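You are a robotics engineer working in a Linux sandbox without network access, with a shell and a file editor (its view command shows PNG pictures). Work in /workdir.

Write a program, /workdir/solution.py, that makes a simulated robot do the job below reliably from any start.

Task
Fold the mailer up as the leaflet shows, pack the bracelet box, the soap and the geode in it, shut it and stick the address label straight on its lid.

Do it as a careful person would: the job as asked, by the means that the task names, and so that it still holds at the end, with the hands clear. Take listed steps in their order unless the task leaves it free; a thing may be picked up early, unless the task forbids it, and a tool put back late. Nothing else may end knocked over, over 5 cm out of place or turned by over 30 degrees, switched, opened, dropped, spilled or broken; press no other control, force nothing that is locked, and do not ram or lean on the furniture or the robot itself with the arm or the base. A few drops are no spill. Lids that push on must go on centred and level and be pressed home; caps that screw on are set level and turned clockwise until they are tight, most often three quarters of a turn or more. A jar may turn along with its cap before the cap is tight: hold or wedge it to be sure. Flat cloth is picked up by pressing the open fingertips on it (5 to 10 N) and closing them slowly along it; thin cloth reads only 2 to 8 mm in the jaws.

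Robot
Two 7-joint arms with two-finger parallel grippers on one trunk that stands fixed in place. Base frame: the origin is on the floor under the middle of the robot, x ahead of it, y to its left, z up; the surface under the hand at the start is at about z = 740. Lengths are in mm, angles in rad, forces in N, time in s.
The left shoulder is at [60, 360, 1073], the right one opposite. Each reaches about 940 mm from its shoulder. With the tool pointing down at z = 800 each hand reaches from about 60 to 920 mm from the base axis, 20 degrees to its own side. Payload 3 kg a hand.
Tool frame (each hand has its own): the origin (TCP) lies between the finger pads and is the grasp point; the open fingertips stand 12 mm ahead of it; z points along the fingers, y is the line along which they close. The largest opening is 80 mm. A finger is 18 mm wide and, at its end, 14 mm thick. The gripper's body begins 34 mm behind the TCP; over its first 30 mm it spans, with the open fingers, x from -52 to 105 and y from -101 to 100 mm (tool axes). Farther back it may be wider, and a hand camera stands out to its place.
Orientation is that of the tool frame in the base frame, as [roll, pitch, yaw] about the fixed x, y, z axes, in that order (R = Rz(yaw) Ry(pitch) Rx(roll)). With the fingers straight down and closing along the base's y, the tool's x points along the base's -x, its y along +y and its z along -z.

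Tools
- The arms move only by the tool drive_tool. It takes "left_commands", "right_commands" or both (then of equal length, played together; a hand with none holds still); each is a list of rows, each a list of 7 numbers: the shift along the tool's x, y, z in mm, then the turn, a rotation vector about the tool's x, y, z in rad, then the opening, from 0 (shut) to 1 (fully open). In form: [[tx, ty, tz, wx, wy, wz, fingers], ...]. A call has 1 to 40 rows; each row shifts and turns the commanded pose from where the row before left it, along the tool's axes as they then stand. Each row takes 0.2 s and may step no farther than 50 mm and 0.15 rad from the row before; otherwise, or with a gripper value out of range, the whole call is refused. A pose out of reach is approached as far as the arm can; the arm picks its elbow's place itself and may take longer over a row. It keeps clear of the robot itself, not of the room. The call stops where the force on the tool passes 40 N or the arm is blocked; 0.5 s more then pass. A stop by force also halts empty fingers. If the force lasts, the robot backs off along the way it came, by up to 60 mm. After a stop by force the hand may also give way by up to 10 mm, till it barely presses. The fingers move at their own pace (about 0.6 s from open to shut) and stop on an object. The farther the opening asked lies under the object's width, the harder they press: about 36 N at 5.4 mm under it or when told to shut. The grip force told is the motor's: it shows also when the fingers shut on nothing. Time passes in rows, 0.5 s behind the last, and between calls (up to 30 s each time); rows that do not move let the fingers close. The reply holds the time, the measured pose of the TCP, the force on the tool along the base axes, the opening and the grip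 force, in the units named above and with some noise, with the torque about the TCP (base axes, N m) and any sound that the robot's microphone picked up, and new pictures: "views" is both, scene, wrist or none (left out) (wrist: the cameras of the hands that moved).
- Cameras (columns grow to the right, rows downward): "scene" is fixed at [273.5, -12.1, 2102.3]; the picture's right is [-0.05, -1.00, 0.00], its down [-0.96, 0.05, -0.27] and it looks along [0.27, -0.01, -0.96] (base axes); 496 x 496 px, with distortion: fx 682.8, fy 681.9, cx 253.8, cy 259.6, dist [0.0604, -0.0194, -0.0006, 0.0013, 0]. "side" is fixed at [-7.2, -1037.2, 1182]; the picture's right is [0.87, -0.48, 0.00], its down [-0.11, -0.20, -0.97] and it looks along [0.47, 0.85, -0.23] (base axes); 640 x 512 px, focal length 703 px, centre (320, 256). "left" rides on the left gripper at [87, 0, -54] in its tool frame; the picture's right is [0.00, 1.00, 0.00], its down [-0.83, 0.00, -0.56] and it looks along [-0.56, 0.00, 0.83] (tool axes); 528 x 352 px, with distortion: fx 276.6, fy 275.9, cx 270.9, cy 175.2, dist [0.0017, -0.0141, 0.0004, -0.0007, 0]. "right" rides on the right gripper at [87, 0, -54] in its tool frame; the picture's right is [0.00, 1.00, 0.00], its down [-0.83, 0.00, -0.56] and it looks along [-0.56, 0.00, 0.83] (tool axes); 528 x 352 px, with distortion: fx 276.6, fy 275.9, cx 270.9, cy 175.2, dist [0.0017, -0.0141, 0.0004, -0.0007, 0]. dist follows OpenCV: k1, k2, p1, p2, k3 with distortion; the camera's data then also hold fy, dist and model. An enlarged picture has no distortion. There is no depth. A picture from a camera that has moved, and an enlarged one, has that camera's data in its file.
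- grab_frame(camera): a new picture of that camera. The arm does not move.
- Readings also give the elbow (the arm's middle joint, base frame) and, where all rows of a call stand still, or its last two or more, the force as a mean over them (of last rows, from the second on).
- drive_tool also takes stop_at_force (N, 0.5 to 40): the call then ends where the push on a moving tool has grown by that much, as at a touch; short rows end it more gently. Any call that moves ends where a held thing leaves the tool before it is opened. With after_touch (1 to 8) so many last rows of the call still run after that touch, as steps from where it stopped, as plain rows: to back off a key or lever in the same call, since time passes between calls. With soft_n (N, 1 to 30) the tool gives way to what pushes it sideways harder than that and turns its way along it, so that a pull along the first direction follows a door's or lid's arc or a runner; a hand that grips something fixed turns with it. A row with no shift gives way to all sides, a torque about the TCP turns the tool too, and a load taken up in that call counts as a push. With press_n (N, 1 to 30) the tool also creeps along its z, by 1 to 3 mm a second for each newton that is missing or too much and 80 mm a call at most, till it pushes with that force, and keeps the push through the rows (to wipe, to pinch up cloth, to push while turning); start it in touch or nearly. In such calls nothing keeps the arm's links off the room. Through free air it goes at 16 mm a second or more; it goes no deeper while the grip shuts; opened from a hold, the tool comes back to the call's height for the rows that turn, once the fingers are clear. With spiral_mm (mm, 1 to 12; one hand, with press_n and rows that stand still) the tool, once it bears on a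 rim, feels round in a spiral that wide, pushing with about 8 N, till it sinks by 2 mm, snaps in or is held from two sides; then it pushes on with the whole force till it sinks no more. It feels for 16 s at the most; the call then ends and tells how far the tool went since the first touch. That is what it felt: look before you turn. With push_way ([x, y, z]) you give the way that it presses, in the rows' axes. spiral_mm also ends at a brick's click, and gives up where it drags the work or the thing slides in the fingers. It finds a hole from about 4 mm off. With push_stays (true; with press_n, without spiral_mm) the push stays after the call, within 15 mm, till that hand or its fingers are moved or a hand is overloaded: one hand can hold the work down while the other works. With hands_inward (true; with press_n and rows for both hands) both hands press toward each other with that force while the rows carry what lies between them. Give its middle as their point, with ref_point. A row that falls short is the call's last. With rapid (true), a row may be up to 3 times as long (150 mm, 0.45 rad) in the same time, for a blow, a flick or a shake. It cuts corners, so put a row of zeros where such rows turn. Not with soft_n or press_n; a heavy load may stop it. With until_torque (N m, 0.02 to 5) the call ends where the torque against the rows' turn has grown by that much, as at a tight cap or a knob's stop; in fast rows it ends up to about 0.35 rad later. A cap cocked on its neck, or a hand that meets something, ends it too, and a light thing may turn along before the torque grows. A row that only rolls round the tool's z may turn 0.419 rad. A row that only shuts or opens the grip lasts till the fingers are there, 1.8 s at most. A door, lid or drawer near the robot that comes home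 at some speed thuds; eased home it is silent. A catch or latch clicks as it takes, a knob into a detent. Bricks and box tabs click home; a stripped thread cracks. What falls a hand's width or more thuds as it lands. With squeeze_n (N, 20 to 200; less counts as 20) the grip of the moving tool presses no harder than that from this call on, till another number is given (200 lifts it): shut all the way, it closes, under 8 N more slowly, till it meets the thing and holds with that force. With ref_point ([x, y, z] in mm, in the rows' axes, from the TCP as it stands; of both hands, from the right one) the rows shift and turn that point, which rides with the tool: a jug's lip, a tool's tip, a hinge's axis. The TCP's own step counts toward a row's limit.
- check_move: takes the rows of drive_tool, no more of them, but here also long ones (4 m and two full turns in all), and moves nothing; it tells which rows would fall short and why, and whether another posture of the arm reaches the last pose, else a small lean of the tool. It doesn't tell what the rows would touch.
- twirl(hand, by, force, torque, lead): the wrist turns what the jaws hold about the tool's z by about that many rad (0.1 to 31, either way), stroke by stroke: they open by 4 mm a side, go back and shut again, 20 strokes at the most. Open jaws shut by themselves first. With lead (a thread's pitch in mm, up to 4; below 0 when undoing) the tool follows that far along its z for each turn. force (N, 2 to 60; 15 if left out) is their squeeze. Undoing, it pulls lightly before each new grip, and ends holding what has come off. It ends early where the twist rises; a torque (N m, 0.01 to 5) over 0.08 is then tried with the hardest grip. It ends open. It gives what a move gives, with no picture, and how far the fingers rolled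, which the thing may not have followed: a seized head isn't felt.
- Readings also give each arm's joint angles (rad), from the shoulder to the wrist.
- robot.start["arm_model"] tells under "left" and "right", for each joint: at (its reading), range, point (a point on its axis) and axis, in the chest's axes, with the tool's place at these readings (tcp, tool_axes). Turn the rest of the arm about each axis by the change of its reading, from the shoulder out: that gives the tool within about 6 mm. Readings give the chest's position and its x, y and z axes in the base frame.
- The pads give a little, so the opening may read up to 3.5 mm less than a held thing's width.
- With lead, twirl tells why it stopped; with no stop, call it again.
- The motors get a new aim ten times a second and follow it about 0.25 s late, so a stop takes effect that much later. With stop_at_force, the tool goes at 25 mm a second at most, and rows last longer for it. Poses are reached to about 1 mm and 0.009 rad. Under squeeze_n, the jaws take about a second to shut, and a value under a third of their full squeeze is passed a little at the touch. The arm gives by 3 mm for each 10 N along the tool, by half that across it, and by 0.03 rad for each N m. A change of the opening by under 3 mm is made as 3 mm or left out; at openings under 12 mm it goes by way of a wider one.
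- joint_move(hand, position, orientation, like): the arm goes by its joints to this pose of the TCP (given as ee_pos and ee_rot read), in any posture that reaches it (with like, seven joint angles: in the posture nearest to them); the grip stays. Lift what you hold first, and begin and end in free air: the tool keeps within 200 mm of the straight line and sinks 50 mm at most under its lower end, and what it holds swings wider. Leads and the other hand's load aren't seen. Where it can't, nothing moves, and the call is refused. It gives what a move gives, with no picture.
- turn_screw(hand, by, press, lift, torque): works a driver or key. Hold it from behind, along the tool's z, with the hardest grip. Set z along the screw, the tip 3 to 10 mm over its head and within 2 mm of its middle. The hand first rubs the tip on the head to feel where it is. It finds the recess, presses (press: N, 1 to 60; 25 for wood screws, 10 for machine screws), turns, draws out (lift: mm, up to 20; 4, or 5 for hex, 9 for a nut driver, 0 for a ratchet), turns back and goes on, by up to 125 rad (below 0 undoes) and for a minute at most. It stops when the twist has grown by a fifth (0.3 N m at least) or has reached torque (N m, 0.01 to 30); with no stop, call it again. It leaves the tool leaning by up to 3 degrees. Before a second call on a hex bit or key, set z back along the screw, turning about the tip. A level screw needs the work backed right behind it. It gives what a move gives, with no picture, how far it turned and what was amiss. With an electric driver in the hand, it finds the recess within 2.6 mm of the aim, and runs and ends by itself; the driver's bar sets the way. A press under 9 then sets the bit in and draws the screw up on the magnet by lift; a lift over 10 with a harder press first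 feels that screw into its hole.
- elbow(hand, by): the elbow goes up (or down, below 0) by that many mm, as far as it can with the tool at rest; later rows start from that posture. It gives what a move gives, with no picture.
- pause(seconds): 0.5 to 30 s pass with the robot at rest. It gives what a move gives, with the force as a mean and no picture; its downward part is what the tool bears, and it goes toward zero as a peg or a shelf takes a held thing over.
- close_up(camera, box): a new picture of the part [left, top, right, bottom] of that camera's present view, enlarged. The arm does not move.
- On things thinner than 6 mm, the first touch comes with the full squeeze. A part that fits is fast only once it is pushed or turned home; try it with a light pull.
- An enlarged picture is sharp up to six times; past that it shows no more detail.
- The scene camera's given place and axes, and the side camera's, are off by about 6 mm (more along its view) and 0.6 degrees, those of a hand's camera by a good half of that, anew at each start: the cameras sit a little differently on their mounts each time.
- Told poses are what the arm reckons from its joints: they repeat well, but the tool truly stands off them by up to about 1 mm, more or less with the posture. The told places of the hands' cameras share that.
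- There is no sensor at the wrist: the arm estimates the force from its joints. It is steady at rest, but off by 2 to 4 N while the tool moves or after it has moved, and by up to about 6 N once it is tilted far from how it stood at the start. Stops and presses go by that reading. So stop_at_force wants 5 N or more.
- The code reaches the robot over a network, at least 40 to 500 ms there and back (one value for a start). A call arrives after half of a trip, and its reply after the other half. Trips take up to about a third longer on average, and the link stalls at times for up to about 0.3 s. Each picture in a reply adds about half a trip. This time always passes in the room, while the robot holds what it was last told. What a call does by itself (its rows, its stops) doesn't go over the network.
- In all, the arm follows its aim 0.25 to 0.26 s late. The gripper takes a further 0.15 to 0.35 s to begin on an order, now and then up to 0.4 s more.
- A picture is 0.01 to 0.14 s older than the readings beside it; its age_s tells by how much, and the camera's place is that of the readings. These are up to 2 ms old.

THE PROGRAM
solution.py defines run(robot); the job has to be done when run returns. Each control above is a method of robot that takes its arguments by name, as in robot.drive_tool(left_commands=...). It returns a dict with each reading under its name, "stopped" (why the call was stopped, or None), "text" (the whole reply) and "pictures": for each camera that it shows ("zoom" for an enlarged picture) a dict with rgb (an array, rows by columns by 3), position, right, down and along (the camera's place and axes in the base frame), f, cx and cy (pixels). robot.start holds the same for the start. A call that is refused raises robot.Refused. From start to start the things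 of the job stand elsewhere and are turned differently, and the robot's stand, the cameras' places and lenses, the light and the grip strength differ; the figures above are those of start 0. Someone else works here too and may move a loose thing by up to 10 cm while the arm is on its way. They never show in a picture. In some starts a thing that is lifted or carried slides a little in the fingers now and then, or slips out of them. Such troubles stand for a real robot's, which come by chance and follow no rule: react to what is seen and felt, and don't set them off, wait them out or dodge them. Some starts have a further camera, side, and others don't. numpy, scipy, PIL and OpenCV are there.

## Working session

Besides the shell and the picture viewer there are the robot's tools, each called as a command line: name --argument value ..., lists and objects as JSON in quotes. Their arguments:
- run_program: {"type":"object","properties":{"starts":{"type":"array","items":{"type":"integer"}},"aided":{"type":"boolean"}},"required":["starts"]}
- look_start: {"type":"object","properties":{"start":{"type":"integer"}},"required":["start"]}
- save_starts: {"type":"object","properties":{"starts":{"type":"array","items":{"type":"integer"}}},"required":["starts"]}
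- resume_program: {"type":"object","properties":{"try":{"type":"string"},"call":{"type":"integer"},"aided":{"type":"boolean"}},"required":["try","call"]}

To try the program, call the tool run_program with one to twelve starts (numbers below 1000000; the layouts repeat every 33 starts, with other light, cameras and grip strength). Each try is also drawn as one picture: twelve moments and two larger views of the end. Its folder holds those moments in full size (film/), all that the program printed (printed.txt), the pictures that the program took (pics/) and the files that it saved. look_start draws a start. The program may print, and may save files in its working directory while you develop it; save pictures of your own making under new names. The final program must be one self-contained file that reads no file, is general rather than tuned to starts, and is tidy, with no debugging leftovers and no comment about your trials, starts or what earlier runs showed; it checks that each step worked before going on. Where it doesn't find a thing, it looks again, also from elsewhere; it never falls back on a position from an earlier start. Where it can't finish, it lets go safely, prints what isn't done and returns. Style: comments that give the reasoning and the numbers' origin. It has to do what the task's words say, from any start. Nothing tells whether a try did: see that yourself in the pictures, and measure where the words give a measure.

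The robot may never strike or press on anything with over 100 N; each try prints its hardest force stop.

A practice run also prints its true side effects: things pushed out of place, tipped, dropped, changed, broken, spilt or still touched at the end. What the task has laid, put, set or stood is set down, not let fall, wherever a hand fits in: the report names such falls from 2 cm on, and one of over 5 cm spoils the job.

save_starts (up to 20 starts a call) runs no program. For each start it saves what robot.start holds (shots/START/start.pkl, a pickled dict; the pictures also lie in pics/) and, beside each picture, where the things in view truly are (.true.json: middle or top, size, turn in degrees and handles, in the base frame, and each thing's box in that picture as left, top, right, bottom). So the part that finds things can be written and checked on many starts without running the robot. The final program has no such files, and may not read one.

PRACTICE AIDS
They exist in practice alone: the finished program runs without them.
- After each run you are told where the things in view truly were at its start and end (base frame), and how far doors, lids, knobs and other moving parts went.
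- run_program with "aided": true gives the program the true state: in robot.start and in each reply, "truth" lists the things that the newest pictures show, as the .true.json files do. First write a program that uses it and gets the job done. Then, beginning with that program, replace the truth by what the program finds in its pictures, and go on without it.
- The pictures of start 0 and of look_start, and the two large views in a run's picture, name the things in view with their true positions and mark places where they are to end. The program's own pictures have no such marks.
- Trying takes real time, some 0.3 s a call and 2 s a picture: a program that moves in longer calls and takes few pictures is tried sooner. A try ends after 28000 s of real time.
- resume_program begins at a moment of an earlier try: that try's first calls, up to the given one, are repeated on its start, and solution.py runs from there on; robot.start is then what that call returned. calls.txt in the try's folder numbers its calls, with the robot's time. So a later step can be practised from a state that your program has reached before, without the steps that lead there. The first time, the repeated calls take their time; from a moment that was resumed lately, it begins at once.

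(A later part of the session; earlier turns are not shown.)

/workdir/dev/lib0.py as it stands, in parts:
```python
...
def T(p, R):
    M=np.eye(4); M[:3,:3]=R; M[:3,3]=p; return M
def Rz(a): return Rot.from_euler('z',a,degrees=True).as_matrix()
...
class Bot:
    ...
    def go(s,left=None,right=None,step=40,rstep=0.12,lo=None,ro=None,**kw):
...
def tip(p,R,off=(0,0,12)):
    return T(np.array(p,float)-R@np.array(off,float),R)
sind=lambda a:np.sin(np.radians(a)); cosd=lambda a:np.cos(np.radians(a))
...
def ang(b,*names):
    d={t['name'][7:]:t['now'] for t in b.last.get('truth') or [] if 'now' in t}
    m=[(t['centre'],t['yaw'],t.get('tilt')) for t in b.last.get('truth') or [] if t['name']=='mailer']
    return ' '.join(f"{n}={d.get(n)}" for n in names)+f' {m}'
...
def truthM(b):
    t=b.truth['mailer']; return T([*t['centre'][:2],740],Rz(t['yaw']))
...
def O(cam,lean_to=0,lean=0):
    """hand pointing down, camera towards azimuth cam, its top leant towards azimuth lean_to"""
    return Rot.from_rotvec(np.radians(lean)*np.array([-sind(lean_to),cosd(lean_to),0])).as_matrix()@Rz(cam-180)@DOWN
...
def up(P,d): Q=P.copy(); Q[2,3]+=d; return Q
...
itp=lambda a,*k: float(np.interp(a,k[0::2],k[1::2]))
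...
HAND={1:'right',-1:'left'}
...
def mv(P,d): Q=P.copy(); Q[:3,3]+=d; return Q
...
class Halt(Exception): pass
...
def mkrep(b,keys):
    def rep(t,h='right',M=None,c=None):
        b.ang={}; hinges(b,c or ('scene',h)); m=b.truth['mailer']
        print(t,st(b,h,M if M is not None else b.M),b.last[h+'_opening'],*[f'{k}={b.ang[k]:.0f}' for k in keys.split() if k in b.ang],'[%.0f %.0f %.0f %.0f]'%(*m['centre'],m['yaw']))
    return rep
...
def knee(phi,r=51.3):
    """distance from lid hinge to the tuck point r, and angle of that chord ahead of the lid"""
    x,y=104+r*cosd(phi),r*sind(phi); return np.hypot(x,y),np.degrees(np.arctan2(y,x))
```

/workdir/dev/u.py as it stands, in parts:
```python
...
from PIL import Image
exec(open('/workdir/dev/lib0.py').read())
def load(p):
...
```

resume_program --try "047_start17" --call 308 --aided true

```text
start 17: the program crashed; ended at 541 s after 46 calls; force stops 0; side effects: none; picture: runs/051_start17/film.png
truly, at the start (base frame, mm): mailer middle [602.0, 39.0, 741.0], turned -107.0 degrees; bracelet box middle [584.0, 470.0, 749.0], turned 92.0 degrees; mailer inside top [606.0, 38.0, 743.0], turned -107.0 degrees; soap middle [590.0, 311.0, 749.0], turned 177.0 degrees; geode middle [851.0, 270.0, 749.0], turned -89.0 degrees; address label middle [752.0, -299.0, 815.0], turned -84.0 degrees; mailer right front ear middle [490.0, -45.0, 741.0], turned to -0.0 degrees (shut 90.0, open 0.0); mailer right wall top middle [556.0, -109.0, 741.0], turned to 0.0 degrees (shut 90.0, open 0.0); mailer right outer wall middle [565.0, -78.0, 741.0], turned to -0.0 degrees (shut 90.0, open 0.0); mailer right inner wall middle [546.0, -139.0, 741.0], turned to 0.0 degrees (shut 90.0, open 0.0); mailer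 front wall middle [523.0, 64.0, 741.0], turned to 0.0 degrees (shut 90.0, open 0.0); mailer right back ear middle [646.0, -94.0, 741.0], turned to 0.0 degrees (shut 90.0, open 0.0); mailer left front ear middle [558.0, 172.0, 741.0], turned to -0.0 degrees (shut 90.0, open 0.0); mailer left inner wall middle [658.0, 217.0, 741.0], turned to 0.0 degrees (shut 90.0, open 0.0); candle cup middle [572.0, 656.0, 754.0], turned 90.0 degrees; mailer left wall top middle [648.0, 187.0, 741.0], turned to 0.0 degrees (shut 90.0, open 0.0)
truly, at the end (base frame, mm): mailer middle [593.0, 54.0, 741.0], turned -88.0 degrees; bracelet box middle [593.0, 96.0, 752.0], turned 93.0 degrees; mailer inside top [597.0, 54.0, 743.0], turned -88.0 degrees; soap middle [595.0, 94.0, 771.0], turned 92.0 degrees; geode middle [598.0, 19.0, 752.0], turned -88.0 degrees; address label middle [752.0, -299.0, 815.0], turned -84.0 degrees; mailer left lid wing middle [662.0, 160.0, 849.0], turned to -1.3 degrees (shut 90.0, open 0.0); mailer left wall top middle [590.0, 144.0, 799.0], turned to 93.1 degrees (shut 90.0, open 0.0); mailer right lid wing middle [669.0, -46.0, 849.0], turned to 0.1 degrees (shut 90.0, open 0.0); mailer left outer wall middle [589.0, 148.0, 771.0], turned to 89.5 degrees (shut 90.0, open 0.0); mailer left front ear middle [559.0, 143.0, 769.0], turned to 89.5 degrees (shut 90.0, open 0.0); mailer right wall top middle [596.0, -36.0, 799.0], turned to 92.3 degrees (shut 90.0, open 0.0); mailer left inner wall middle [590.0, 141.0, 771.0], turned to 86.2 degrees (shut 90.0, open 0.0); mailer left back ear middle [620.0, 145.0, 769.0], turned to 89.5 degrees (shut 90.0, open 0.0); mailer right outer wall middle [596.0, -39.0, 771.0], turned to 89.5 degrees (shut 90.0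, open 0.0); mailer right front ear middle [565.0, -37.0, 769.0], turned to 89.5 degrees (shut 90.0, open 0.0)
truly, parts that move: mailer right front ear turns from 90 (shut) to 0 (open) degrees: -0 at the start, -0 to 90 on the way, 89.5 at the end; mailer right wall top turns from 90 (shut) to 0 (open) degrees: 0 at the start, 0 to 93.9 on the way, 92.3 at the end; mailer right outer wall turns from 90 (shut) to 0 (open) degrees: -0 at the start, -0 to 90.4 on the way, 89.5 at the end; mailer right inner wall turns from 90 (shut) to 0 (open) degrees: 0 at the start, 0 to 95.3 on the way, 87 at the end; mailer front wall turns from 90 (shut) to 0 (open) degrees: 0 at the start, 0 to 89.9 on the way, 89.9 at the end; mailer right back ear turns from 90 (shut) to 0 (open) degrees: 0 at the start, 0 to 90.1 on the way, 89.5 at the end; mailer left front ear turns from 90 (shut) to 0 (open) degrees: -0 at the start, -0 to 89.5 on the way, 89.5 at the end; mailer left inner wall turns from 90 (shut) to 0 (open) degrees: 0 at the start, 0 to 86.2 on the way, 86.2 at the end
pressed r [86.7  0.9 61.8] F [  3.  -11.1  26.9] 0.0 F=90 B=89 L=-19 tuck=24 rt=94 ri=86 rw=0 [595 57 741 -88]
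bracelet box [56.0, 88.0, 19.0] 92.0 grip 54.2 20.1 [1.3, 0.2, 0.2]
  carried 54.2 [0.1, 0.0, -1.4]
  at [-38.    1.3  12. ] 92.0 0
geode [48.0, 56.0, 19.0] -89.0 grip 47.2 19.3 [-1.2, -1.3, 0.9]
  carried 47.2 [1.2, 0.3, -2.9]
  at [40.1  1.6 12. ] -88.0 0
soap [44.0, 64.0, 18.0] 177.0 grip 43.4 19.5 [0.4, 0.7, -0.3]
  carried 43.4 [-0.5, 0.7, -1.7]
  at [-37.    1.3  31. ] 92.0 0
packed r [229.9 -29.9 150.1] F [ 0.8 -1.6 -0.5] 0.0 rt=92 rw=0 lw=-1 [593 54 741 -88]
Traceback (most recent call last):
  File "solution.py", line 169, in run
    try: exp(robot)
         ~~~^^^^^^^
  File "solution.py", line 267, in exp
    lam=90+b.ang['L']; c,g=knee(b.ang['tuck']); a0=lam+g
           ~~~~~^^^^^
KeyError: 'L'
```

```bash
cd /workdir; tail -1 runs/051_start17/calls.txt
cat > dev/e19.py <<'E'
def exp(robot):
    b=Bot(robot); b.open=dict(left=.6,right=0); M=b.M=T([593,54,740],Rz(-88)); rep=mkrep(b,'L tuck rw lw')
    b.go(left=M@tip([-130,30,150],O(180,180,70)))
    lam=71; c,g=knee(24); a0=lam+g
    K=lambda a,c,l=0: M@tip([0,54+c*cosd(a),59+c*sind(a)],O(0,90,l))
    b.go(right=[M@tip([200,0,240],O(-45)),K(a0,c+40),K(a0,c+8)],step=30); b.go(right=K(a0,c-4),step=2); rep('touch',c=('left','right'))
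    for ps in ([(a0+2,142),(a0+4,136)],[(a0+7,128),(a0+9,120)],[(90,110),(92,100)],[(92,92),(92,86)],[(92,80),(92,75)]):
        b.go(right=[K(*p) for p in ps],step=4); rep(ps[-1][1],c=('left','right'))
    robot.pause(seconds=5); b.go(right=[K(92,130),K(92,200)],step=12); b.go(right=M@tip([230,-30,200],O(-90))); rep('rest',c=('left','scene'))
E
cat dev/lib0.py dev/e19.py > solution.py
```

```text
354 541.0 s close_up
```

resume_program --try "051_start17" --call 354 --aided true

```text
start 17: the program ran to its end; ended at 577 s after 25 calls; force stops 0; side effects: none; picture: runs/052_start17/film.png
truly, at the start (base frame, mm): mailer middle [602.0, 39.0, 741.0], turned -107.0 degrees; bracelet box middle [584.0, 470.0, 749.0], turned 92.0 degrees; mailer inside top [606.0, 38.0, 743.0], turned -107.0 degrees; soap middle [590.0, 311.0, 749.0], turned 177.0 degrees; geode middle [851.0, 270.0, 749.0], turned -89.0 degrees; address label middle [752.0, -299.0, 815.0], turned -84.0 degrees; mailer right front ear middle [490.0, -45.0, 741.0], turned to -0.0 degrees (shut 90.0, open 0.0); mailer right wall top middle [556.0, -109.0, 741.0], turned to 0.0 degrees (shut 90.0, open 0.0); mailer right outer wall middle [565.0, -78.0, 741.0], turned to -0.0 degrees (shut 90.0, open 0.0); mailer right inner wall middle [546.0, -139.0, 741.0], turned to 0.0 degrees (shut 90.0, open 0.0); mailer front wall middle [523.0, 64.0, 741.0], turned to 0.0 degrees (shut 90.0, open 0.0); mailer right back ear middle [646.0, -94.0, 741.0], turned to 0.0 degrees (shut 90.0, open 0.0); mailer left front ear middle [558.0, 172.0, 741.0], turned to -0.0 degrees (shut 90.0, open 0.0); mailer left inner wall middle [658.0, 217.0, 741.0], turned to 0.0 degrees (shut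 90.0, open 0.0); candle cup middle [572.0, 656.0, 754.0], turned 90.0 degrees; mailer left wall top middle [648.0, 187.0, 741.0], turned to 0.0 degrees (shut 90.0, open 0.0)
truly, at the end (base frame, mm): mailer middle [585.0, 42.0, 741.0], turned -91.0 degrees; bracelet box middle [590.0, 73.0, 752.0], turned 90.0 degrees; mailer inside top [589.0, 42.0, 743.0], turned -91.0 degrees; soap middle [699.0, 430.0, 749.0], turned 177.0 degrees; geode middle [712.0, 171.0, 749.0], turned 35.0 degrees; address label middle [752.0, -299.0, 815.0], turned -84.0 degrees; mailer left lid wing middle [661.0, 145.0, 848.0], turned to -1.3 degrees (shut 90.0, open 0.0); mailer left wall top middle [586.0, 132.0, 799.0], turned to 93.1 degrees (shut 90.0, open 0.0); mailer left back ear middle [616.0, 132.0, 769.0], turned to 89.5 degrees (shut 90.0, open 0.0); mailer left outer wall middle [586.0, 136.0, 771.0], turned to 89.5 degrees (shut 90.0, open 0.0); mailer left inner wall middle [586.0, 129.0, 771.0], turned to 86.2 degrees (shut 90.0, open 0.0); mailer left front ear middle [556.0, 133.0, 769.0], turned to 89.5 degrees (shut 90.0, open 0.0); mailer tuck flap middle [656.0, 42.0, 905.0], turned to 90.8 degrees (shut 90.0, open 0.0); mailer lid middle [659.0, 41.0, 848.0], turned to -23.4 degrees (shut 90.0, open 0.0); mailer right lid wing middle [659.0, -62.0, 848.0], turned to 0.1 degrees (shut 90.0, open 0.0); mailer back wall middle [639.0, 42.0, 771.0], turned to 90.3 degrees (shut 90.0, open 0.0)
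truly, parts that move: mailer right front ear turns from 90 (shut) to 0 (open) degrees: -0 at the start, -0 to 89.5 on the way, 89.5 at the end; mailer right wall top turns from 90 (shut) to 0 (open) degrees: 0 at the start, 0 to 93.9 on the way, 92.7 at the end; mailer right outer wall turns from 90 (shut) to 0 (open) degrees: -0 at the start, -0 to 90.4 on the way, 89.5 at the end; mailer right inner wall turns from 90 (shut) to 0 (open) degrees: 0 at the start, 0 to 95.3 on the way, 86.6 at the end; mailer front wall turns from 90 (shut) to 0 (open) degrees: 0 at the start, 0 to 89.9 on the way, 89.9 at the end; mailer right back ear turns from 90 (shut) to 0 (open) degrees: 0 at the start, 0 to 0 on the way, 0 at the end; mailer left front ear turns from 90 (shut) to 0 (open) degrees: -0 at the start, -0 to 89.5 on the way, 89.5 at the end; mailer left inner wall turns from 90 (shut) to 0 (open) degrees: 0 at the start, 0 to 86.2 on the way, 86.2 at the end
touch r [ -0.3  81.4 204.1] F [ 1.7 -1.4 -0.2] 0.0 L=-22 tuck=65 rw=0 lw=-1 [584 43 741 -91]
136 r [ -0.4  70.6 193.7] F [ 1.1 -0.7 -0.5] 0.0 L=-22 tuck=65 rw=0 lw=-1 [584 43 741 -91]
120 r [ -0.4  57.5 179.5] F [-0.4 -1.3  2.2] 0.0 L=-22 tuck=85 rw=0 lw=-1 [584 43 742 -91]
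100 r [ -0.2  49.8 159.9] F [-0.  -1.2  1.9] 0.0 L=-20 tuck=110 rw=0 lw=-1 [584 42 742 -91]
86 r [ -0.   51.7 149.6] F [ 1.4 -1.1  6.7] 0.0 L=-21 tuck=137 rw=0 lw=-1 [584 42 741 -91]
75 r [ -0.1  51.5 136.2] F [ 0.8 -1.3  3.5] 0.0 L=-26 tuck=152 rw=0 lw=-1 [584 42 741 -91]
rest r [229.9 -30.2 199.9] F [ 1.8 -1.3 -0.3] 0.0 L=-23 tuck=91 rw=0 lw=-1 [585 42 741 -91]
```

```bash
cd /workdir; diff <(sed -n '305,356p' runs/051_start17/calls.txt) <(sed -n '305,356p' runs/052_start17/calls.txt) | head -70; ls runs/052_start17/film
```

```text
29,50c29,52
< 333 506.9 s drive_tool
< 334 508.7 s drive_tool
< 335 510.0 s drive_tool
< 336 511.7 s drive_tool
< 337 513.4 s drive_tool
< 338 515.6 s drive_tool
< 339 515.9 s grab_frame
< 340 521.0 s drive_tool
< 341 522.5 s drive_tool
< 342 524.3 s drive_tool
< 343 526.0 s drive_tool
< 344 531.2 s drive_tool
< 345 532.9 s drive_tool
< 346 534.3 s drive_tool
< 347 535.7 s drive_tool
< 348 537.4 s drive_tool
< 349 539.2 s drive_tool
< 350 539.4 s grab_frame
< 351 539.8 s grab_frame
< 352 540.2 s grab_frame
< 353 540.6 s grab_frame
< 354 541.0 s close_up
---
> 333 505.6 s drive_tool
> 334 507.4 s drive_tool
> 335 508.7 s drive_tool
> 336 510.3 s drive_tool
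> 337 512.0 s drive_tool
> 338 514.2 s drive_tool
> 339 514.5 s grab_frame
> 340 519.5 s drive_tool
> 341 521.1 s drive_tool
> 342 522.9 s drive_tool
> 343 524.6 s drive_tool
> 344 529.8 s drive_tool
> 345 531.5 s drive_tool
> 346 532.9 s drive_tool
> 347 534.3 s drive_tool
> 348 536.0 s drive_tool
> 349 537.8 s drive_tool
> 350 538.0 s grab_frame
> 351 538.4 s grab_frame
> 352 538.8 s grab_frame
> 353 539.2 s grab_frame
> 354 539.6 s close_up
> 355 543.9 s drive_tool
> 356 548.0 s drive_tool
00_458s.png
01_484s.png
02_484s.png
03_510s.png
04_510s.png
05_538s.png
06_538s.png
07_569s.png
08_569s.png
09_577s.png
10_577s.png
11_577s.png
```

```bash
cd /workdir; tail -1 runs/052_start17/calls.txt; cat >> dev/lib0.py <<'E'
def wingp(s,w,extra=0,lam=88):
    g=itp(w,0,15.5,30,14,60,9,90,3,120,9,150,14)+extra; r=itp(w,0,34,30,36,90,38,150,41)
    d=np.array([cosd(w),-sind(w)]); n=np.array([sind(w),cosd(w)]); p=np.array([81.3,54+65*cosd(lam)])+r*d+g*n
    return tip([s*p[0],p[1],122],O(90-90*s,90-90*s,70))
def wing(b,M,s,rep,lam0):
    h,k=HAND[s],HAND[-s]
    H=lambda lam,d: M@tip([0,54+105.5*cosd(lam),59+105.5*sind(lam)+d],O(-90))
    W=lambda w,e=0: M@wingp(s,w,e)
    b.go(**{k:[H(lam0,75),H(lam0,12)],k[0]+'o':80},step=30); b.go(**{k:H(lam0,-2)},step=2); rep('touch',k)
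    b.go(**{k:[H(a,-3) for a in np.linspace(lam0,88,5)]},step=8); b.go(**{k:H(88,-9)},step=2); rep('hold',k)
    b.go(**{h:[mv(W(0,15),M[:3,0]*s*70),W(0,15),W(0)],h[0]+'o':0})
    for A in ((10,20,30,45),(60,75,90),(105,120,135),(145,153)):
        b.go(**{h:[W(a) for a in A]}); rep(A[-1],h)
    b.r.pause(seconds=5); b.go(**{h:[W(a) for a in (140,120,100,80)]+[mv(W(80),M[:3,0]*s*70)]},step=20); rep('rest',h)
    b.go(**{k:H(88,0)},step=4); b.go(**{k:H(88,75)}); rep('free',h)
def nose(lam,phi,op=None,lean=None):
    """gripper whose fingertips touch the lid's top 70 from its hinge and the tuck 33 from its crease"""
    e=lambda a:np.array([-cosd(a),sind(a)]); Bp=np.array([54,59])+70*e(lam)+1.5*e(lam+90)
    Ap=np.array([54,59])+104*e(lam)+33*e(lam-phi)+1.5*e(lam-phi+90); d=Bp-Ap
    op=np.linalg.norm(d) if op is None else op; lean=np.degrees(np.arctan2(d[1],d[0])) if lean is None else lean
    c=Bp-op/2*np.array([cosd(lean),sind(lean)])
    return tip([0,*c],O(0,-90,lean)),op
E
cat > dev/e20.py <<'E'
def exp(robot):
    b=Bot(robot); b.open=dict(left=.6,right=0); M=b.M=T([585,42,740],Rz(-91)); rep=mkrep(b,'L tuck rw lw')
    b.go(left=M@tip([-220,70,130],O(180,180,70)),right=M@tip([150,30,245],O(-90)))
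    wing(b,M,-1,rep,67); M=b.M=truthM(b); lam=90+b.ang.get('L',-12)
    b.go(left=M@tip([-190,30,245],O(-90)),right=M@tip([190,30,245],O(-90))); b.go(right=M@tip([220,70,130],O(0,0,70)))
    wing(b,M,1,rep,lam)
    b.go(left=M@tip([-190,30,245],O(-90))); b.go(left=M@tip([-160,-10,130],O(180,180,70))); rep('end',c=('scene','left','right'))
E
cat dev/lib0.py dev/e20.py > solution.py
```

```text
379 576.6 s grab_frame
```

resume_program --try "052_start17" --call 379 --aided true

```text
start 17: the program ran to its end; ended at 659 s after 66 calls; force stops 0; side effects: none; picture: runs/053_start17/film.png
truly, at the start (base frame, mm): mailer middle [602.0, 39.0, 741.0], turned -107.0 degrees; bracelet box middle [584.0, 470.0, 749.0], turned 92.0 degrees; mailer inside top [606.0, 38.0, 743.0], turned -107.0 degrees; soap middle [590.0, 311.0, 749.0], turned 177.0 degrees; geode middle [851.0, 270.0, 749.0], turned -89.0 degrees; address label middle [752.0, -299.0, 815.0], turned -84.0 degrees; mailer right front ear middle [490.0, -45.0, 741.0], turned to -0.0 degrees (shut 90.0, open 0.0); mailer right wall top middle [556.0, -109.0, 741.0], turned to 0.0 degrees (shut 90.0, open 0.0); mailer right outer wall middle [565.0, -78.0, 741.0], turned to -0.0 degrees (shut 90.0, open 0.0); mailer right inner wall middle [546.0, -139.0, 741.0], turned to 0.0 degrees (shut 90.0, open 0.0); mailer front wall middle [523.0, 64.0, 741.0], turned to 0.0 degrees (shut 90.0, open 0.0); mailer right back ear middle [646.0, -94.0, 741.0], turned to 0.0 degrees (shut 90.0, open 0.0); mailer left front ear middle [558.0, 172.0, 741.0], turned to -0.0 degrees (shut 90.0, open 0.0); mailer left inner wall middle [658.0, 217.0, 741.0], turned to 0.0 degrees (shut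 90.0, open 0.0); candle cup middle [572.0, 656.0, 754.0], turned 90.0 degrees; mailer left wall top middle [648.0, 187.0, 741.0], turned to 0.0 degrees (shut 90.0, open 0.0)
truly, at the end (base frame, mm): mailer middle [583.0, 44.0, 741.0], turned -91.0 degrees; bracelet box middle [588.0, 75.0, 752.0], turned 90.0 degrees; mailer inside top [587.0, 44.0, 743.0], turned -91.0 degrees; soap middle [699.0, 430.0, 749.0], turned 177.0 degrees; geode middle [712.0, 171.0, 749.0], turned 35.0 degrees; address label middle [752.0, -299.0, 815.0], turned -84.0 degrees; mailer right lid wing middle [625.0, -38.0, 856.0], turned to 89.7 degrees (shut 90.0, open 0.0); mailer left lid wing middle [627.0, 126.0, 856.0], turned to 88.8 degrees (shut 90.0, open 0.0); mailer left wall top middle [585.0, 135.0, 799.0], turned to 93.0 degrees (shut 90.0, open 0.0); mailer right wall top middle [582.0, -46.0, 799.0], turned to 92.7 degrees (shut 90.0, open 0.0); mailer right outer wall middle [582.0, -49.0, 771.0], turned to 89.5 degrees (shut 90.0, open 0.0); mailer left outer wall middle [585.0, 138.0, 771.0], turned to 89.5 degrees (shut 90.0, open 0.0); mailer right inner wall middle [582.0, -42.0, 771.0], turned to 86.6 degrees (shut 90.0, open 0.0); mailer left inner wall middle [584.0, 131.0, 771.0], turned to 86.2 degrees (shut 90.0, open 0.0); mailer left back ear middle [614.0, 134.0, 769.0], turned to 89.5 degrees (shut 90.0, open 0.0); mailer tuck flap middle [632.0, 44.0, 907.0], turned to 90.8 degrees (shut 90.0, open 0.0)
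truly, parts that move: mailer right front ear turns from 90 (shut) to 0 (open) degrees: -0 at the start, -0 to -0 on the way, -0 at the end; mailer right wall top turns from 90 (shut) to 0 (open) degrees: 0 at the start, 0 to 92.7 on the way, 92.7 at the end; mailer right outer wall turns from 90 (shut) to 0 (open) degrees: -0 at the start, -0 to 89.5 on the way, 89.5 at the end; mailer right inner wall turns from 90 (shut) to 0 (open) degrees: 0 at the start, 0 to 86.6 on the way, 86.6 at the end; mailer front wall turns from 90 (shut) to 0 (open) degrees: 0 at the start, 0 to 89.9 on the way, 89.9 at the end; mailer right back ear turns from 90 (shut) to 0 (open) degrees: 0 at the start, 0 to 89.5 on the way, 89.5 at the end; mailer left front ear turns from 90 (shut) to 0 (open) degrees: -0 at the start, -0 to -0 on the way, -0 at the end; mailer left inner wall turns from 90 (shut) to 0 (open) degrees: 0 at the start, 0 to 86.2 on the way, 86.2 at the end
touch r [  0.5  96.8 157.2] F [ 0.1 -0.4  4.8] 79.4 L=-25 tuck=110 rw=0 lw=-1 [585 42 741 -91]
hold r [  0.7  62.  165.3] F [ 3.1 -0.  14.6] 79.8 L=-6 tuck=99 rw=0 lw=-1 [585 42 741 -91]
45 l [-115.6   39.1  122.2] F [-0.8  4.5  1.2] 0.0 L=-6 tuck=99 rw=0 lw=49 [585 42 741 -91]
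90 l [-85.6  18.4 122.3] F [-4.9  3.3  0.8] 0.0 L=-6 tuck=99 rw=0 lw=94 [585 42 741 -91]
135 l [-61.3  19.3 122.2] F [-4.6  0.9  0.5] 0.0 L=-6 tuck=99 rw=0 lw=136 [585 42 741 -91]
153 l [-51.4  25.2 123. ] F [-3.3  1.4  1.3] 0.0 L=-6 tuck=99 rw=0 lw=152 [585 42 741 -91]
rest l [-162.4   20.4  122.7] F [ 0.9  3.1 -0.1] 0.0 L=-6 tuck=99 rw=0 lw=89 [585 42 741 -91]
free l [-162.2   20.6  122.5] F [ 0.8  3.9 -0.1] 0.0 L=-15 tuck=91 rw=0 lw=89 [585 42 741 -91]
touch l [ -0.2  82.9 163. ] F [-1.2  1.6  8.1] 79.8 L=-16 tuck=102 rw=0 lw=89 [585 42 741 -91]
hold l [  0.2  59.7 165.4] F [-1.7  3.4 16.4] 79.8 L=-3 tuck=100 rw=0 lw=89 [585 42 741 -91]
45 r [118.2  39.7 123.5] F [10.1 -2.2  3.4] 0.0 L=-4 tuck=101 rw=36 lw=89 [584 48 742 -90]
90 r [ 84.4  19.2 122.2] F [ 4.2  0.8 -0.8] 0.0 L=-5 tuck=102 rw=88 lw=89 [584 46 741 -91]
135 r [ 62.9  21.3 122.3] F [ 4.9 -0.4 -0.6] 0.0 L=-5 tuck=102 rw=133 lw=89 [584 46 741 -91]
153 r [ 51.9  25.9 122.4] F [ 3.4 -1.  -0.7] 0.0 L=-5 tuck=102 rw=152 lw=89 [584 46 741 -91]
rest r [162.4  20.4 122.1] F [ 1.4 -0.1 -1.8] 0.0 L=-5 tuck=102 rw=90 lw=89 [584 46 741 -91]
free r [162.9  20.5 121.4] F [ 1.3  0.3 -1.9] 0.0 L=-13 tuck=91 rw=90 lw=89 [583 44 741 -91]
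end r [162.9  20.4 121.5] F [ 2.2 -0.7 -1.8] 0.0 tuck=91 rw=90 lw=89 [583 44 741 -91]
```

```bash
cd /workdir; tail -1 runs/053_start17/calls.txt
cat > dev/e21.py <<'E'
def exp(robot):
    b=Bot(robot); b.open=dict(left=0,right=0); M=b.M=T([583,44,740],Rz(-91)); rep=mkrep(b,'L tuck rw lw')
    c=('left','right')
    V=lambda lam,dz=0: M@tip([0,54-(80 if lam<90 else 105)*cosd(lam)+1.5-40,59+80*sind(lam)+dz],O(0))
    b.go(left=M@tip([-150,-10,110],O(180,180,70)),right=M@tip([200,20,240],O(-20)),ro=80); b.go(right=[V(110,100),V(110)],step=25)
    b.go(right=[V(a) for a in (100,90,80,70)],step=10); rep(70,c=c); b.go(right=[V(a) for a in (62,55)],step=10); rep(55,c=c)
    for lam,phi,op in ((47,91,60),(41,98,None),(35,107,None),(29,110,None),(23,108,None)):
        P,op=nose(lam,phi,op); b.go(right=M@P,ro=op,step=4); rep(lam,c=c)
    b.go(right=M@nose(21,100,58,22)[0],ro=58,step=4); b.go(right=M@nose(19,100,80,8)[0],ro=80,step=4); rep('open',c=c)
    for lam in (10,3,-2,-6): b.go(right=M@nose(lam,100,80,6)[0],step=2.5); rep(lam,c=c)
    robot.pause(seconds=3); b.go(right=up(b.cmd['right'],50),step=10); rep('let go',c=c)
E
cat dev/lib0.py dev/e21.py > solution.py
```

```text
445 659.1 s grab_frame
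```

resume_program --try "053_start17" --call 445 --aided true

```text
start 17: the program ran to its end; ended at 680 s after 21 calls; force stops 1, the hardest at 44 N; side effects: mailer lid is still touched; mailer flap is still touched; picture: runs/054_start17/film.png
truly, at the start (base frame, mm): mailer middle [602.0, 39.0, 741.0], turned -107.0 degrees; bracelet box middle [584.0, 470.0, 749.0], turned 92.0 degrees; mailer inside top [606.0, 38.0, 743.0], turned -107.0 degrees; soap middle [590.0, 311.0, 749.0], turned 177.0 degrees; geode middle [851.0, 270.0, 749.0], turned -89.0 degrees; address label middle [752.0, -299.0, 815.0], turned -84.0 degrees; mailer right front ear middle [490.0, -45.0, 741.0], turned to -0.0 degrees (shut 90.0, open 0.0); mailer right wall top middle [556.0, -109.0, 741.0], turned to 0.0 degrees (shut 90.0, open 0.0); mailer right outer wall middle [565.0, -78.0, 741.0], turned to -0.0 degrees (shut 90.0, open 0.0); mailer right inner wall middle [546.0, -139.0, 741.0], turned to 0.0 degrees (shut 90.0, open 0.0); mailer front wall middle [523.0, 64.0, 741.0], turned to 0.0 degrees (shut 90.0, open 0.0); mailer right back ear middle [646.0, -94.0, 741.0], turned to 0.0 degrees (shut 90.0, open 0.0); mailer left front ear middle [558.0, 172.0, 741.0], turned to -0.0 degrees (shut 90.0, open 0.0); mailer left inner wall middle [658.0, 217.0, 741.0], turned to 0.0 degrees (shut 90.0, open 0.0); candle cup middle [572.0, 656.0, 754.0], turned 90.0 degrees; mailer left wall top middle [648.0, 187.0, 741.0], turned to 0.0 degrees (shut 90.0, open 0.0)
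truly, at the end (base frame, mm): mailer middle [519.0, 49.0, 742.0], turned -94.0 degrees; bracelet box middle [526.0, 80.0, 753.0], turned 86.0 degrees; mailer inside top [523.0, 49.0, 743.0], turned -94.0 degrees; soap middle [699.0, 430.0, 749.0], turned 177.0 degrees; geode middle [712.0, 171.0, 749.0], turned 35.0 degrees; address label middle [752.0, -299.0, 815.0], turned -84.0 degrees; mailer lid middle [574.0, 46.0, 852.0], turned to -4.6 degrees (shut 90.0, open 0.0); mailer tuck flap middle [553.0, 47.0, 895.0], turned to 114.1 degrees (shut 90.0, open 0.0); mailer left lid wing middle [559.0, 129.0, 854.0], turned to 88.7 degrees (shut 90.0, open 0.0); mailer right lid wing middle [548.0, -35.0, 854.0], turned to 89.6 degrees (shut 90.0, open 0.0); mailer back wall middle [572.0, 46.0, 771.0], turned to 91.3 degrees (shut 90.0, open 0.0); mailer left wall top middle [525.0, 139.0, 799.0], turned to 93.0 degrees (shut 90.0, open 0.0); mailer left outer wall middle [525.0, 143.0, 771.0], turned to 89.5 degrees (shut 90.0, open 0.0); mailer right wall top middle [513.0, -41.0, 799.0], turned to 92.7 degrees (shut 90.0, open 0.0); mailer left inner wall middle [524.0, 136.0, 771.0], turned to 86.2 degrees (shut 90.0, open 0.0); mailer right inner wall middle [513.0, -37.0, 771.0], turned to 86.6 degrees (shut 90.0, open 0.0)
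truly, parts that move: mailer right front ear turns from 90 (shut) to 0 (open) degrees: -0 at the start, -0 to 89.5 on the way, 89.5 at the end; mailer right wall top turns from 90 (shut) to 0 (open) degrees: 0 at the start, 0 to 92.7 on the way, 92.7 at the end; mailer right outer wall turns from 90 (shut) to 0 (open) degrees: -0 at the start, -0 to 89.5 on the way, 89.5 at the end; mailer right inner wall turns from 90 (shut) to 0 (open) degrees: 0 at the start, 0 to 86.6 on the way, 86.6 at the end; mailer front wall turns from 90 (shut) to 0 (open) degrees: 0 at the start, 0 to 89.9 on the way, 89.9 at the end; mailer right back ear turns from 90 (shut) to 0 (open) degrees: 0 at the start, 0 to 89.5 on the way, 89.5 at the end; mailer left front ear turns from 90 (shut) to 0 (open) degrees: -0 at the start, -0 to -0 on the way, -0 at the end; mailer left inner wall turns from 90 (shut) to 0 (open) degrees: 0 at the start, 0 to 86.2 on the way, 86.2 at the end
70 r [  0.7 -11.2 134.4] F [ 0.2 -0.6 -1.6] 79.8 L=-10 tuck=91 rw=90 lw=89 [544 46 741 -92]
55 r [ -0.2 -29.7 125.1] F [-0.9 -1.7 -0.3] 79.8 L=-9 tuck=91 rw=90 lw=89 [528 47 742 -92]
47 r [ -0.6 -20.2 118.8] F [ 1.3 -0.7  8.4] 59.8 L=-11 tuck=98 rw=90 lw=89 [525 48 741 -92]
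41 r [  0.1 -16.1 115. ] F [ 4.7  1.1 18.4] 45.8 L=-10 tuck=107 rw=90 lw=89 [520 49 741 -94]
35 r [ -0.8 -18.8 112.8] F [ 8.1  0.8 31.3] 42.0 L=-3 tuck=124 rw=90 lw=89 [520 49 741 -94]
STOP stopped in row 3 (right hand): the force on the tool passed its limit 
halt t 678.6 | l [575.9 206.  853.4] F [0.9 0.4 0.3] o 0.0 | r [560.1  45.8 863. ] F [-0.2 -0.5 -1.8] o 42.0
B=91 L=-5 li=86 lo=90 lt=93 lw=89 ri=87 rt=93 rw=90 tuck=114 [519,49,742 y-94 t0]
```

```bash
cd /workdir
cat > dev/e21.py <<'E'
def exp(robot):
    b=Bot(robot); b.open=dict(left=0,right=0); M=b.M=T([583,44,740],Rz(-91)); rep=mkrep(b,'L tuck rw lw')
    c=('left','right')
    N=lambda lam,d: M@tip([0,54-(105.5+d)*cosd(lam)-47,59+(105.5+d)*sind(lam)],O(0))
    V=lambda lam,s: M@tip([0,54-s*cosd(lam)+1.5*sind(lam)-40,59+s*sind(lam)+1.5*cosd(lam)],O(0))
    b.go(left=M@tip([-150,-10,110],O(180,180,70)),right=M@tip([200,20,240],O(-20)),ro=80); b.go(right=[up(N(103,0),70),N(103,8)],step=25)
    b.go(right=N(103,-3),step=2); rep('touch',c=c)
    for A in ((96,89,82),(75,68,61),(54,)): b.go(right=[N(a,itp(a,54,-1,75,-3)) for a in A],step=8); rep(A[-1],c=c)
    b.go(right=[V(52,102),V(49,90),V(47,78)],step=6); rep('slid',c=c)
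    for lam,phi,op in ((45,91,60),(41,98,None),(35,107,None),(29,110,None),(23,108,None)):
        P,op=nose(lam,phi,op); b.go(right=M@P,ro=op,step=4); rep(lam,c=c)
    b.go(right=M@nose(21,100,58,22)[0],ro=58,step=4); b.go(right=M@nose(19,100,80,8)[0],ro=80,step=4); rep('open',c=c)
    for lam in (10,3,-2,-6): b.go(right=M@nose(lam,100,80,6)[0],step=2.5); rep(lam,c=c)
    robot.pause(seconds=3); b.go(right=up(b.cmd['right'],50),step=10); rep('let go',c=c)
E
cat dev/lib0.py dev/e21.py > solution.py
```

```text
(no output)
```

resume_program --try "053_start17" --call 445 --aided true

```text
start 17: the program ran to its end; ended at 709 s after 52 calls; force stops 0; side effects: none; picture: runs/055_start17/film.png
truly, at the start (base frame, mm): mailer middle [602.0, 39.0, 741.0], turned -107.0 degrees; bracelet box middle [584.0, 470.0, 749.0], turned 92.0 degrees; mailer inside top [606.0, 38.0, 743.0], turned -107.0 degrees; soap middle [590.0, 311.0, 749.0], turned 177.0 degrees; geode middle [851.0, 270.0, 749.0], turned -89.0 degrees; address label middle [752.0, -299.0, 815.0], turned -84.0 degrees; mailer right front ear middle [490.0, -45.0, 741.0], turned to -0.0 degrees (shut 90.0, open 0.0); mailer right wall top middle [556.0, -109.0, 741.0], turned to 0.0 degrees (shut 90.0, open 0.0); mailer right outer wall middle [565.0, -78.0, 741.0], turned to -0.0 degrees (shut 90.0, open 0.0); mailer right inner wall middle [546.0, -139.0, 741.0], turned to 0.0 degrees (shut 90.0, open 0.0); mailer front wall middle [523.0, 64.0, 741.0], turned to 0.0 degrees (shut 90.0, open 0.0); mailer right back ear middle [646.0, -94.0, 741.0], turned to 0.0 degrees (shut 90.0, open 0.0); mailer left front ear middle [558.0, 172.0, 741.0], turned to -0.0 degrees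 (shut 90.0, open 0.0); mailer left inner wall middle [658.0, 217.0, 741.0], turned to 0.0 degrees (shut 90.0, open 0.0); candle cup middle [572.0, 656.0, 754.0], turned 90.0 degrees; mailer left wall top middle [648.0, 187.0, 741.0], turned to 0.0 degrees (shut 90.0, open 0.0)
truly, at the end (base frame, mm): mailer middle [658.0, 40.0, 741.0], turned -92.0 degrees; bracelet box middle [664.0, 74.0, 752.0], turned 89.0 degrees; mailer inside top [662.0, 40.0, 743.0], turned -92.0 degrees; soap middle [699.0, 430.0, 749.0], turned 177.0 degrees; geode middle [712.0, 171.0, 749.0], turned 35.0 degrees; address label middle [752.0, -299.0, 815.0], turned -84.0 degrees; mailer tuck flap middle [624.0, 41.0, 862.0], turned to 90.7 degrees (shut 90.0, open 0.0); mailer front wall middle [604.0, 42.0, 770.0], turned to 89.9 degrees (shut 90.0, open 0.0); mailer left lid wing middle [663.0, 122.0, 826.0], turned to 88.7 degrees (shut 90.0, open 0.0); mailer left wall top middle [661.0, 130.0, 799.0], turned to 93.0 degrees (shut 90.0, open 0.0); mailer left outer wall middle [661.0, 134.0, 771.0], turned to 89.5 degrees (shut 90.0, open 0.0); mailer left inner wall middle [661.0, 126.0, 771.0], turned to 86.2 degrees (shut 90.0, open 0.0); mailer lid middle [677.0, 40.0, 839.0], turned to 39.9 degrees (shut 90.0, open 0.0); mailer right lid wing middle [658.0, -42.0, 826.0], turned to 89.6 degrees (shut 90.0, open 0.0); mailer right wall top middle [656.0, -50.0, 799.0], turned to 92.7 degrees (shut 90.0, open 0.0); mailer right outer wall middle [656.0, -53.0, 771.0], turned to 89.5 degrees (shut 90.0, open 0.0)
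truly, parts that move: mailer right front ear turns from 90 (shut) to 0 (open) degrees: -0 at the start, -0 to -0 on the way, -0 at the end; mailer right wall top turns from 90 (shut) to 0 (open) degrees: 0 at the start, 0 to 92.7 on the way, 92.7 at the end; mailer right outer wall turns from 90 (shut) to 0 (open) degrees: -0 at the start, -0 to 89.5 on the way, 89.5 at the end; mailer right inner wall turns from 90 (shut) to 0 (open) degrees: 0 at the start, 0 to 86.6 on the way, 86.6 at the end; mailer front wall turns from 90 (shut) to 0 (open) degrees: 0 at the start, 0 to 89.9 on the way, 89.9 at the end; mailer right back ear turns from 90 (shut) to 0 (open) degrees: 0 at the start, 0 to 0 on the way, 0 at the end; mailer left front ear turns from 90 (shut) to 0 (open) degrees: -0 at the start, -0 to 89.5 on the way, 89.5 at the end; mailer left inner wall turns from 90 (shut) to 0 (open) degrees: 0 at the start, 0 to 86.2 on the way, 86.2 at the end
touch r [ -0.1  31.9 163.5] F [ 0.8 -0.6  8.1] 80.1 L=-13 tuck=92 rw=90 lw=89 [583 45 741 -91]
82 r [  0.3  -6.3 163.5] F [-0.4 -2.3  4.7] 79.8 L=8 tuck=92 rw=90 lw=89 [583 45 741 -91]
61 r [  0.2 -42.3 151.4] F [ 0.8 -1.9  2.5] 79.8 L=28 tuck=92 rw=90 lw=89 [583 45 741 -91]
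54 r [ -0.1 -54.6 145. ] F [ 1.3 -1.3  2.2] 79.8 L=35 tuck=91 rw=90 lw=89 [581 45 741 -91]
slid r [ -0.9 -39.4 118.5] F [-0.1 -3.4  3.8] 79.4 L=55 tuck=90 rw=90 lw=89 [621 46 741 -90]
45 r [ -0.2 -25.5 111.3] F [ 0.4 -3.6  0.2] 59.1 L=60 tuck=90 rw=90 lw=89 [630 42 741 -92]
41 r [  0.3 -21.  104. ] F [ 0.5 -2.3  1.4] 46.5 L=62 tuck=90 rw=90 lw=89 [630 41 741 -93]
35 r [  0.1 -23.4  95.1] F [ 1.9 -1.8  0.2] 42.3 L=65 tuck=90 rw=90 lw=89 [628 41 741 -94]
29 r [ -0.1 -25.6  86.3] F [ 1.4 -1.8  0.9] 39.9 L=67 tuck=90 rw=90 lw=89 [629 40 741 -94]
23 r [  0.1 -28.4  77.8] F [ 1.3 -0.9 -0.1] 42.7 L=69 tuck=90 rw=90 lw=89 [631 40 741 -93]
open r [  0.3 -52.   78. ] F [ 0.5 -1.4 -0.9] 79.8 L=50 tuck=92 rw=90 lw=89 [645 40 741 -92]
10 r [  0.1 -55.1  68.6] F [-0.2 -1.2  0. ] 79.8 L=41 tuck=91 rw=90 lw=89 [648 40 741 -92]
3 r [  0.5 -55.8  60.2] F [-0.7 -2.5 -0.1] 79.8 L=44 tuck=93 rw=90 lw=89 [654 40 741 -91]
-2 r [  0.1 -56.   54.4] F [ 0.2 -2.1  0.1] 79.8 L=46 tuck=96 rw=90 lw=89 [656 40 741 -92]
-6 r [  0.2 -55.9  49.2] F [-0.8 -1.3  0.5] 79.8 L=46 tuck=97 rw=90 lw=89 [658 40 741 -92]
let go r [  0.7 -55.9  98.8] F [-0.6 -0.2 -2.4] 79.8 L=40 tuck=91 rw=90 lw=89 [658 40 741 -92]
```

```bash
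cd /workdir
python - <<'E'
s=open('/workdir/dev/e21.py').read()
s=s.replace("((96,89,82),(75,68,61),(54,))","((96,89,82,75,68,61,54,47,40,35),)")
s=s.replace("""    b.go(right=[V(52,102),V(49,90),V(47,78)],step=6); rep('slid',c=c)
""","""    robot.pause(seconds=4); b.go(right=[N(a,-1) for a in (42,50,58,66)]+[N(70,10)],step=8); rep('rest',c=c)
    b.go(right=[M@nose(80,91,80,0)[0]]+[M@nose(a,91,80,0)[0] for a in (70,62,55,50)],step=6); rep('again',c=c)
""")
open('/workdir/dev/e21.py','w').write(s)
E
cat dev/lib0.py dev/e21.py > solution.py
```

```text
(no output)
```

resume_program --try "053_start17" --call 445 --aided true

```text
start 17: the program ran to its end; ended at 717 s after 50 calls; force stops 0; side effects: none; picture: runs/056_start17/film.png
truly, at the start (base frame, mm): mailer middle [602.0, 39.0, 741.0], turned -107.0 degrees; bracelet box middle [584.0, 470.0, 749.0], turned 92.0 degrees; mailer inside top [606.0, 38.0, 743.0], turned -107.0 degrees; soap middle [590.0, 311.0, 749.0], turned 177.0 degrees; geode middle [851.0, 270.0, 749.0], turned -89.0 degrees; address label middle [752.0, -299.0, 815.0], turned -84.0 degrees; mailer right front ear middle [490.0, -45.0, 741.0], turned to -0.0 degrees (shut 90.0, open 0.0); mailer right wall top middle [556.0, -109.0, 741.0], turned to 0.0 degrees (shut 90.0, open 0.0); mailer right outer wall middle [565.0, -78.0, 741.0], turned to -0.0 degrees (shut 90.0, open 0.0); mailer right inner wall middle [546.0, -139.0, 741.0], turned to 0.0 degrees (shut 90.0, open 0.0); mailer front wall middle [523.0, 64.0, 741.0], turned to 0.0 degrees (shut 90.0, open 0.0); mailer right back ear middle [646.0, -94.0, 741.0], turned to 0.0 degrees (shut 90.0, open 0.0); mailer left front ear middle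 [558.0, 172.0, 741.0], turned to -0.0 degrees (shut 90.0, open 0.0); mailer left inner wall middle [658.0, 217.0, 741.0], turned to 0.0 degrees (shut 90.0, open 0.0); candle cup middle [572.0, 656.0, 754.0], turned 90.0 degrees; mailer left wall top middle [648.0, 187.0, 741.0], turned to 0.0 degrees (shut 90.0, open 0.0)
truly, at the end (base frame, mm): mailer middle [560.0, 45.0, 741.0], turned -91.0 degrees; bracelet box middle [567.0, 75.0, 752.0], turned 88.0 degrees; soap middle [699.0, 430.0, 749.0], turned 177.0 degrees; geode middle [712.0, 171.0, 749.0], turned 35.0 degrees; address label middle [752.0, -299.0, 815.0], turned -84.0 degrees; mailer tuck flap middle [508.0, 46.0, 846.0], turned to 74.5 degrees (shut 90.0, open 0.0); mailer lid middle [570.0, 45.0, 831.0], turned to 52.5 degrees (shut 90.0, open 0.0); mailer front wall middle [506.0, 46.0, 770.0], turned to 90.9 degrees (shut 90.0, open 0.0); mailer left lid wing middle [559.0, 127.0, 814.0], turned to 88.8 degrees (shut 90.0, open 0.0); mailer left wall top middle [562.0, 135.0, 799.0], turned to 93.0 degrees (shut 90.0, open 0.0); mailer right lid wing middle [556.0, -37.0, 814.0], turned to 89.6 degrees (shut 90.0, open 0.0); mailer left outer wall middle [562.0, 138.0, 771.0], turned to 89.5 degrees (shut 90.0, open 0.0); mailer right wall top middle [558.0, -45.0, 799.0], turned to 92.7 degrees (shut 90.0, open 0.0); mailer left inner wall middle [562.0, 131.0, 771.0], turned to 86.3 degrees (shut 90.0, open 0.0); mailer back wall middle [613.0, 44.0, 771.0], turned to 91.2 degrees (shut 90.0, open 0.0); mailer right inner wall middle [558.0, -42.0, 771.0], turned to 86.6 degrees (shut 90.0, open 0.0)
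truly, parts that move: mailer right front ear turns from 90 (shut) to 0 (open) degrees: -0 at the start, -0 to -0 on the way, -0 at the end; mailer right wall top turns from 90 (shut) to 0 (open) degrees: 0 at the start, 0 to 92.7 on the way, 92.7 at the end; mailer right outer wall turns from 90 (shut) to 0 (open) degrees: -0 at the start, -0 to 89.5 on the way, 89.5 at the end; mailer right inner wall turns from 90 (shut) to 0 (open) degrees: 0 at the start, 0 to 86.6 on the way, 86.6 at the end; mailer front wall turns from 90 (shut) to 0 (open) degrees: 0 at the start, 0 to 91.3 on the way, 90.9 at the end; mailer right back ear turns from 90 (shut) to 0 (open) degrees: 0 at the start, 0 to 0 on the way, 0 at the end; mailer left front ear turns from 90 (shut) to 0 (open) degrees: -0 at the start, -0 to 89.5 on the way, 89.5 at the end; mailer left inner wall turns from 90 (shut) to 0 (open) degrees: 0 at the start, 0 to 86.3 on the way, 86.3 at the end
touch r [ -0.1  31.3 163.5] F [ 0.7 -0.5  7.2] 80.1 L=-13 tuck=91 rw=90 lw=89 [583 44 741 -91]
35 r [ -0.1 -78.9 119.7] F [ 0.4 -2.1  1.5] 79.8 L=54 tuck=90 rw=90 lw=89 [582 45 741 -91]
rest r [  0.6 -32.7 167.5] F [ 0.9 -2.9 -1. ] 79.8 L=31 tuck=90 rw=90 lw=89 [583 44 741 -91]
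again r [  0.7 -30.4 113.6] F [-0.4 -1.4  1.1] 79.8 L=37 tuck=90 rw=90 lw=89 [580 44 741 -91]
45 r [  0.1 -24.9 109.9] F [-0.4 -2.6  1.4] 59.8 L=38 tuck=96 rw=90 lw=89 [574 44 741 -91]
41 r [ -0.4 -21.5 104. ] F [ 0.5 -1.5  1.1] 46.2 L=42 tuck=113 rw=90 lw=89 [574 44 741 -91]
35 r [ -0.1 -22.9  94.8] F [ 1.8 -0.1 -0.5] 40.9 L=50 tuck=122 rw=90 lw=89 [575 44 741 -91]
29 r [ -0.  -25.8  85.9] F [ 1.  -1.2  0.4] 41.3 L=57 tuck=122 rw=90 lw=89 [577 44 741 -91]
23 r [  0.1 -27.9  77.7] F [ 0.1 -1.8  1.4] 40.9 L=64 tuck=120 rw=90 lw=89 [578 44 741 -91]
open r [ -0.3 -52.   78.5] F [ 1.7 -0.8  0.9] 79.8 L=63 tuck=90 rw=90 lw=89 [566 45 741 -91]
10 r [ -0.  -54.6  69.1] F [ 1.1 -2.4  2.6] 79.4 L=75 tuck=85 rw=90 lw=89 [566 45 741 -91]
3 r [ -0.1 -55.1  62.9] F [ 2.  -0.9  5.3] 79.8 L=82 tuck=73 rw=90 lw=89 [566 45 741 -91]
-2 r [ -0.2 -55.5  59.7] F [ 2.8 -3.2 11.4] 79.4 L=85 tuck=65 rw=90 lw=89 [566 45 741 -91]
-6 r [ -0.4 -54.8  58.4] F [ 6.1 -6.6 19.8] 78.8 L=86 tuck=56 rw=90 lw=89 [566 45 741 -91]
let go r [  0.2 -56.2  97.9] F [-0.1 -0.8 -3.7] 79.4 L=52 tuck=74 rw=90 lw=89 [560 45 741 -91]
```

```bash
cd /workdir
python - <<'E'
s=open('/workdir/dev/lib0.py').read()
s=s.replace("+70*e(lam)+1.5*e(lam+90)","+75*e(lam)+1.5*e(lam+90)").replace("+33*e(lam-phi)","+22*e(lam-phi)")
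open('/workdir/dev/lib0.py','w').write(s)
s=open('/workdir/dev/e21.py').read()
i=s.index("    b.go(right=[M@nose(80")
s=s[:i]+"""    P=M@nose(64,91,45)[0]; b.go(right=[up(b.cmd['right'],15),P@T([0,0,-45],np.eye(3))],ro=45); b.go(right=P,step=10)
    b.go(right=[M@nose(a,91,45)[0] for a in (58,52,46)],step=6); rep('again',c=c)
    for lams,phi in (((42,),100),((37,32,27,22,17),115)):
        op=nose(30,phi)[1]; b.go(right=[M@nose(a,phi)[0] for a in lams],ro=op,step=3); rep(lams[-1],c=c)
    l0=np.degrees(np.arctan2(*(lambda R:(abs(R[2,1]),abs(R[2,2])))(b.cmd['right'])))
    b.go(right=[M@nose(a,phi,op,l)[0] for a,l in ((15,l0*.7),(13,l0*.3),(11,0),(8,-8))],step=3); rep('unlean',c=c)
    for lam in (3,0,-3,-6): b.go(right=M@nose(lam,phi,op,-8)[0],step=2); rep(lam,c=c)
    robot.pause(seconds=5); b.go(right=up(b.cmd['right'],50),step=10); rep('let go',c=c)
"""
open('/workdir/dev/e21.py','w').write(s)
E
cat dev/lib0.py dev/e21.py > solution.py
```

```text
(no output)
```

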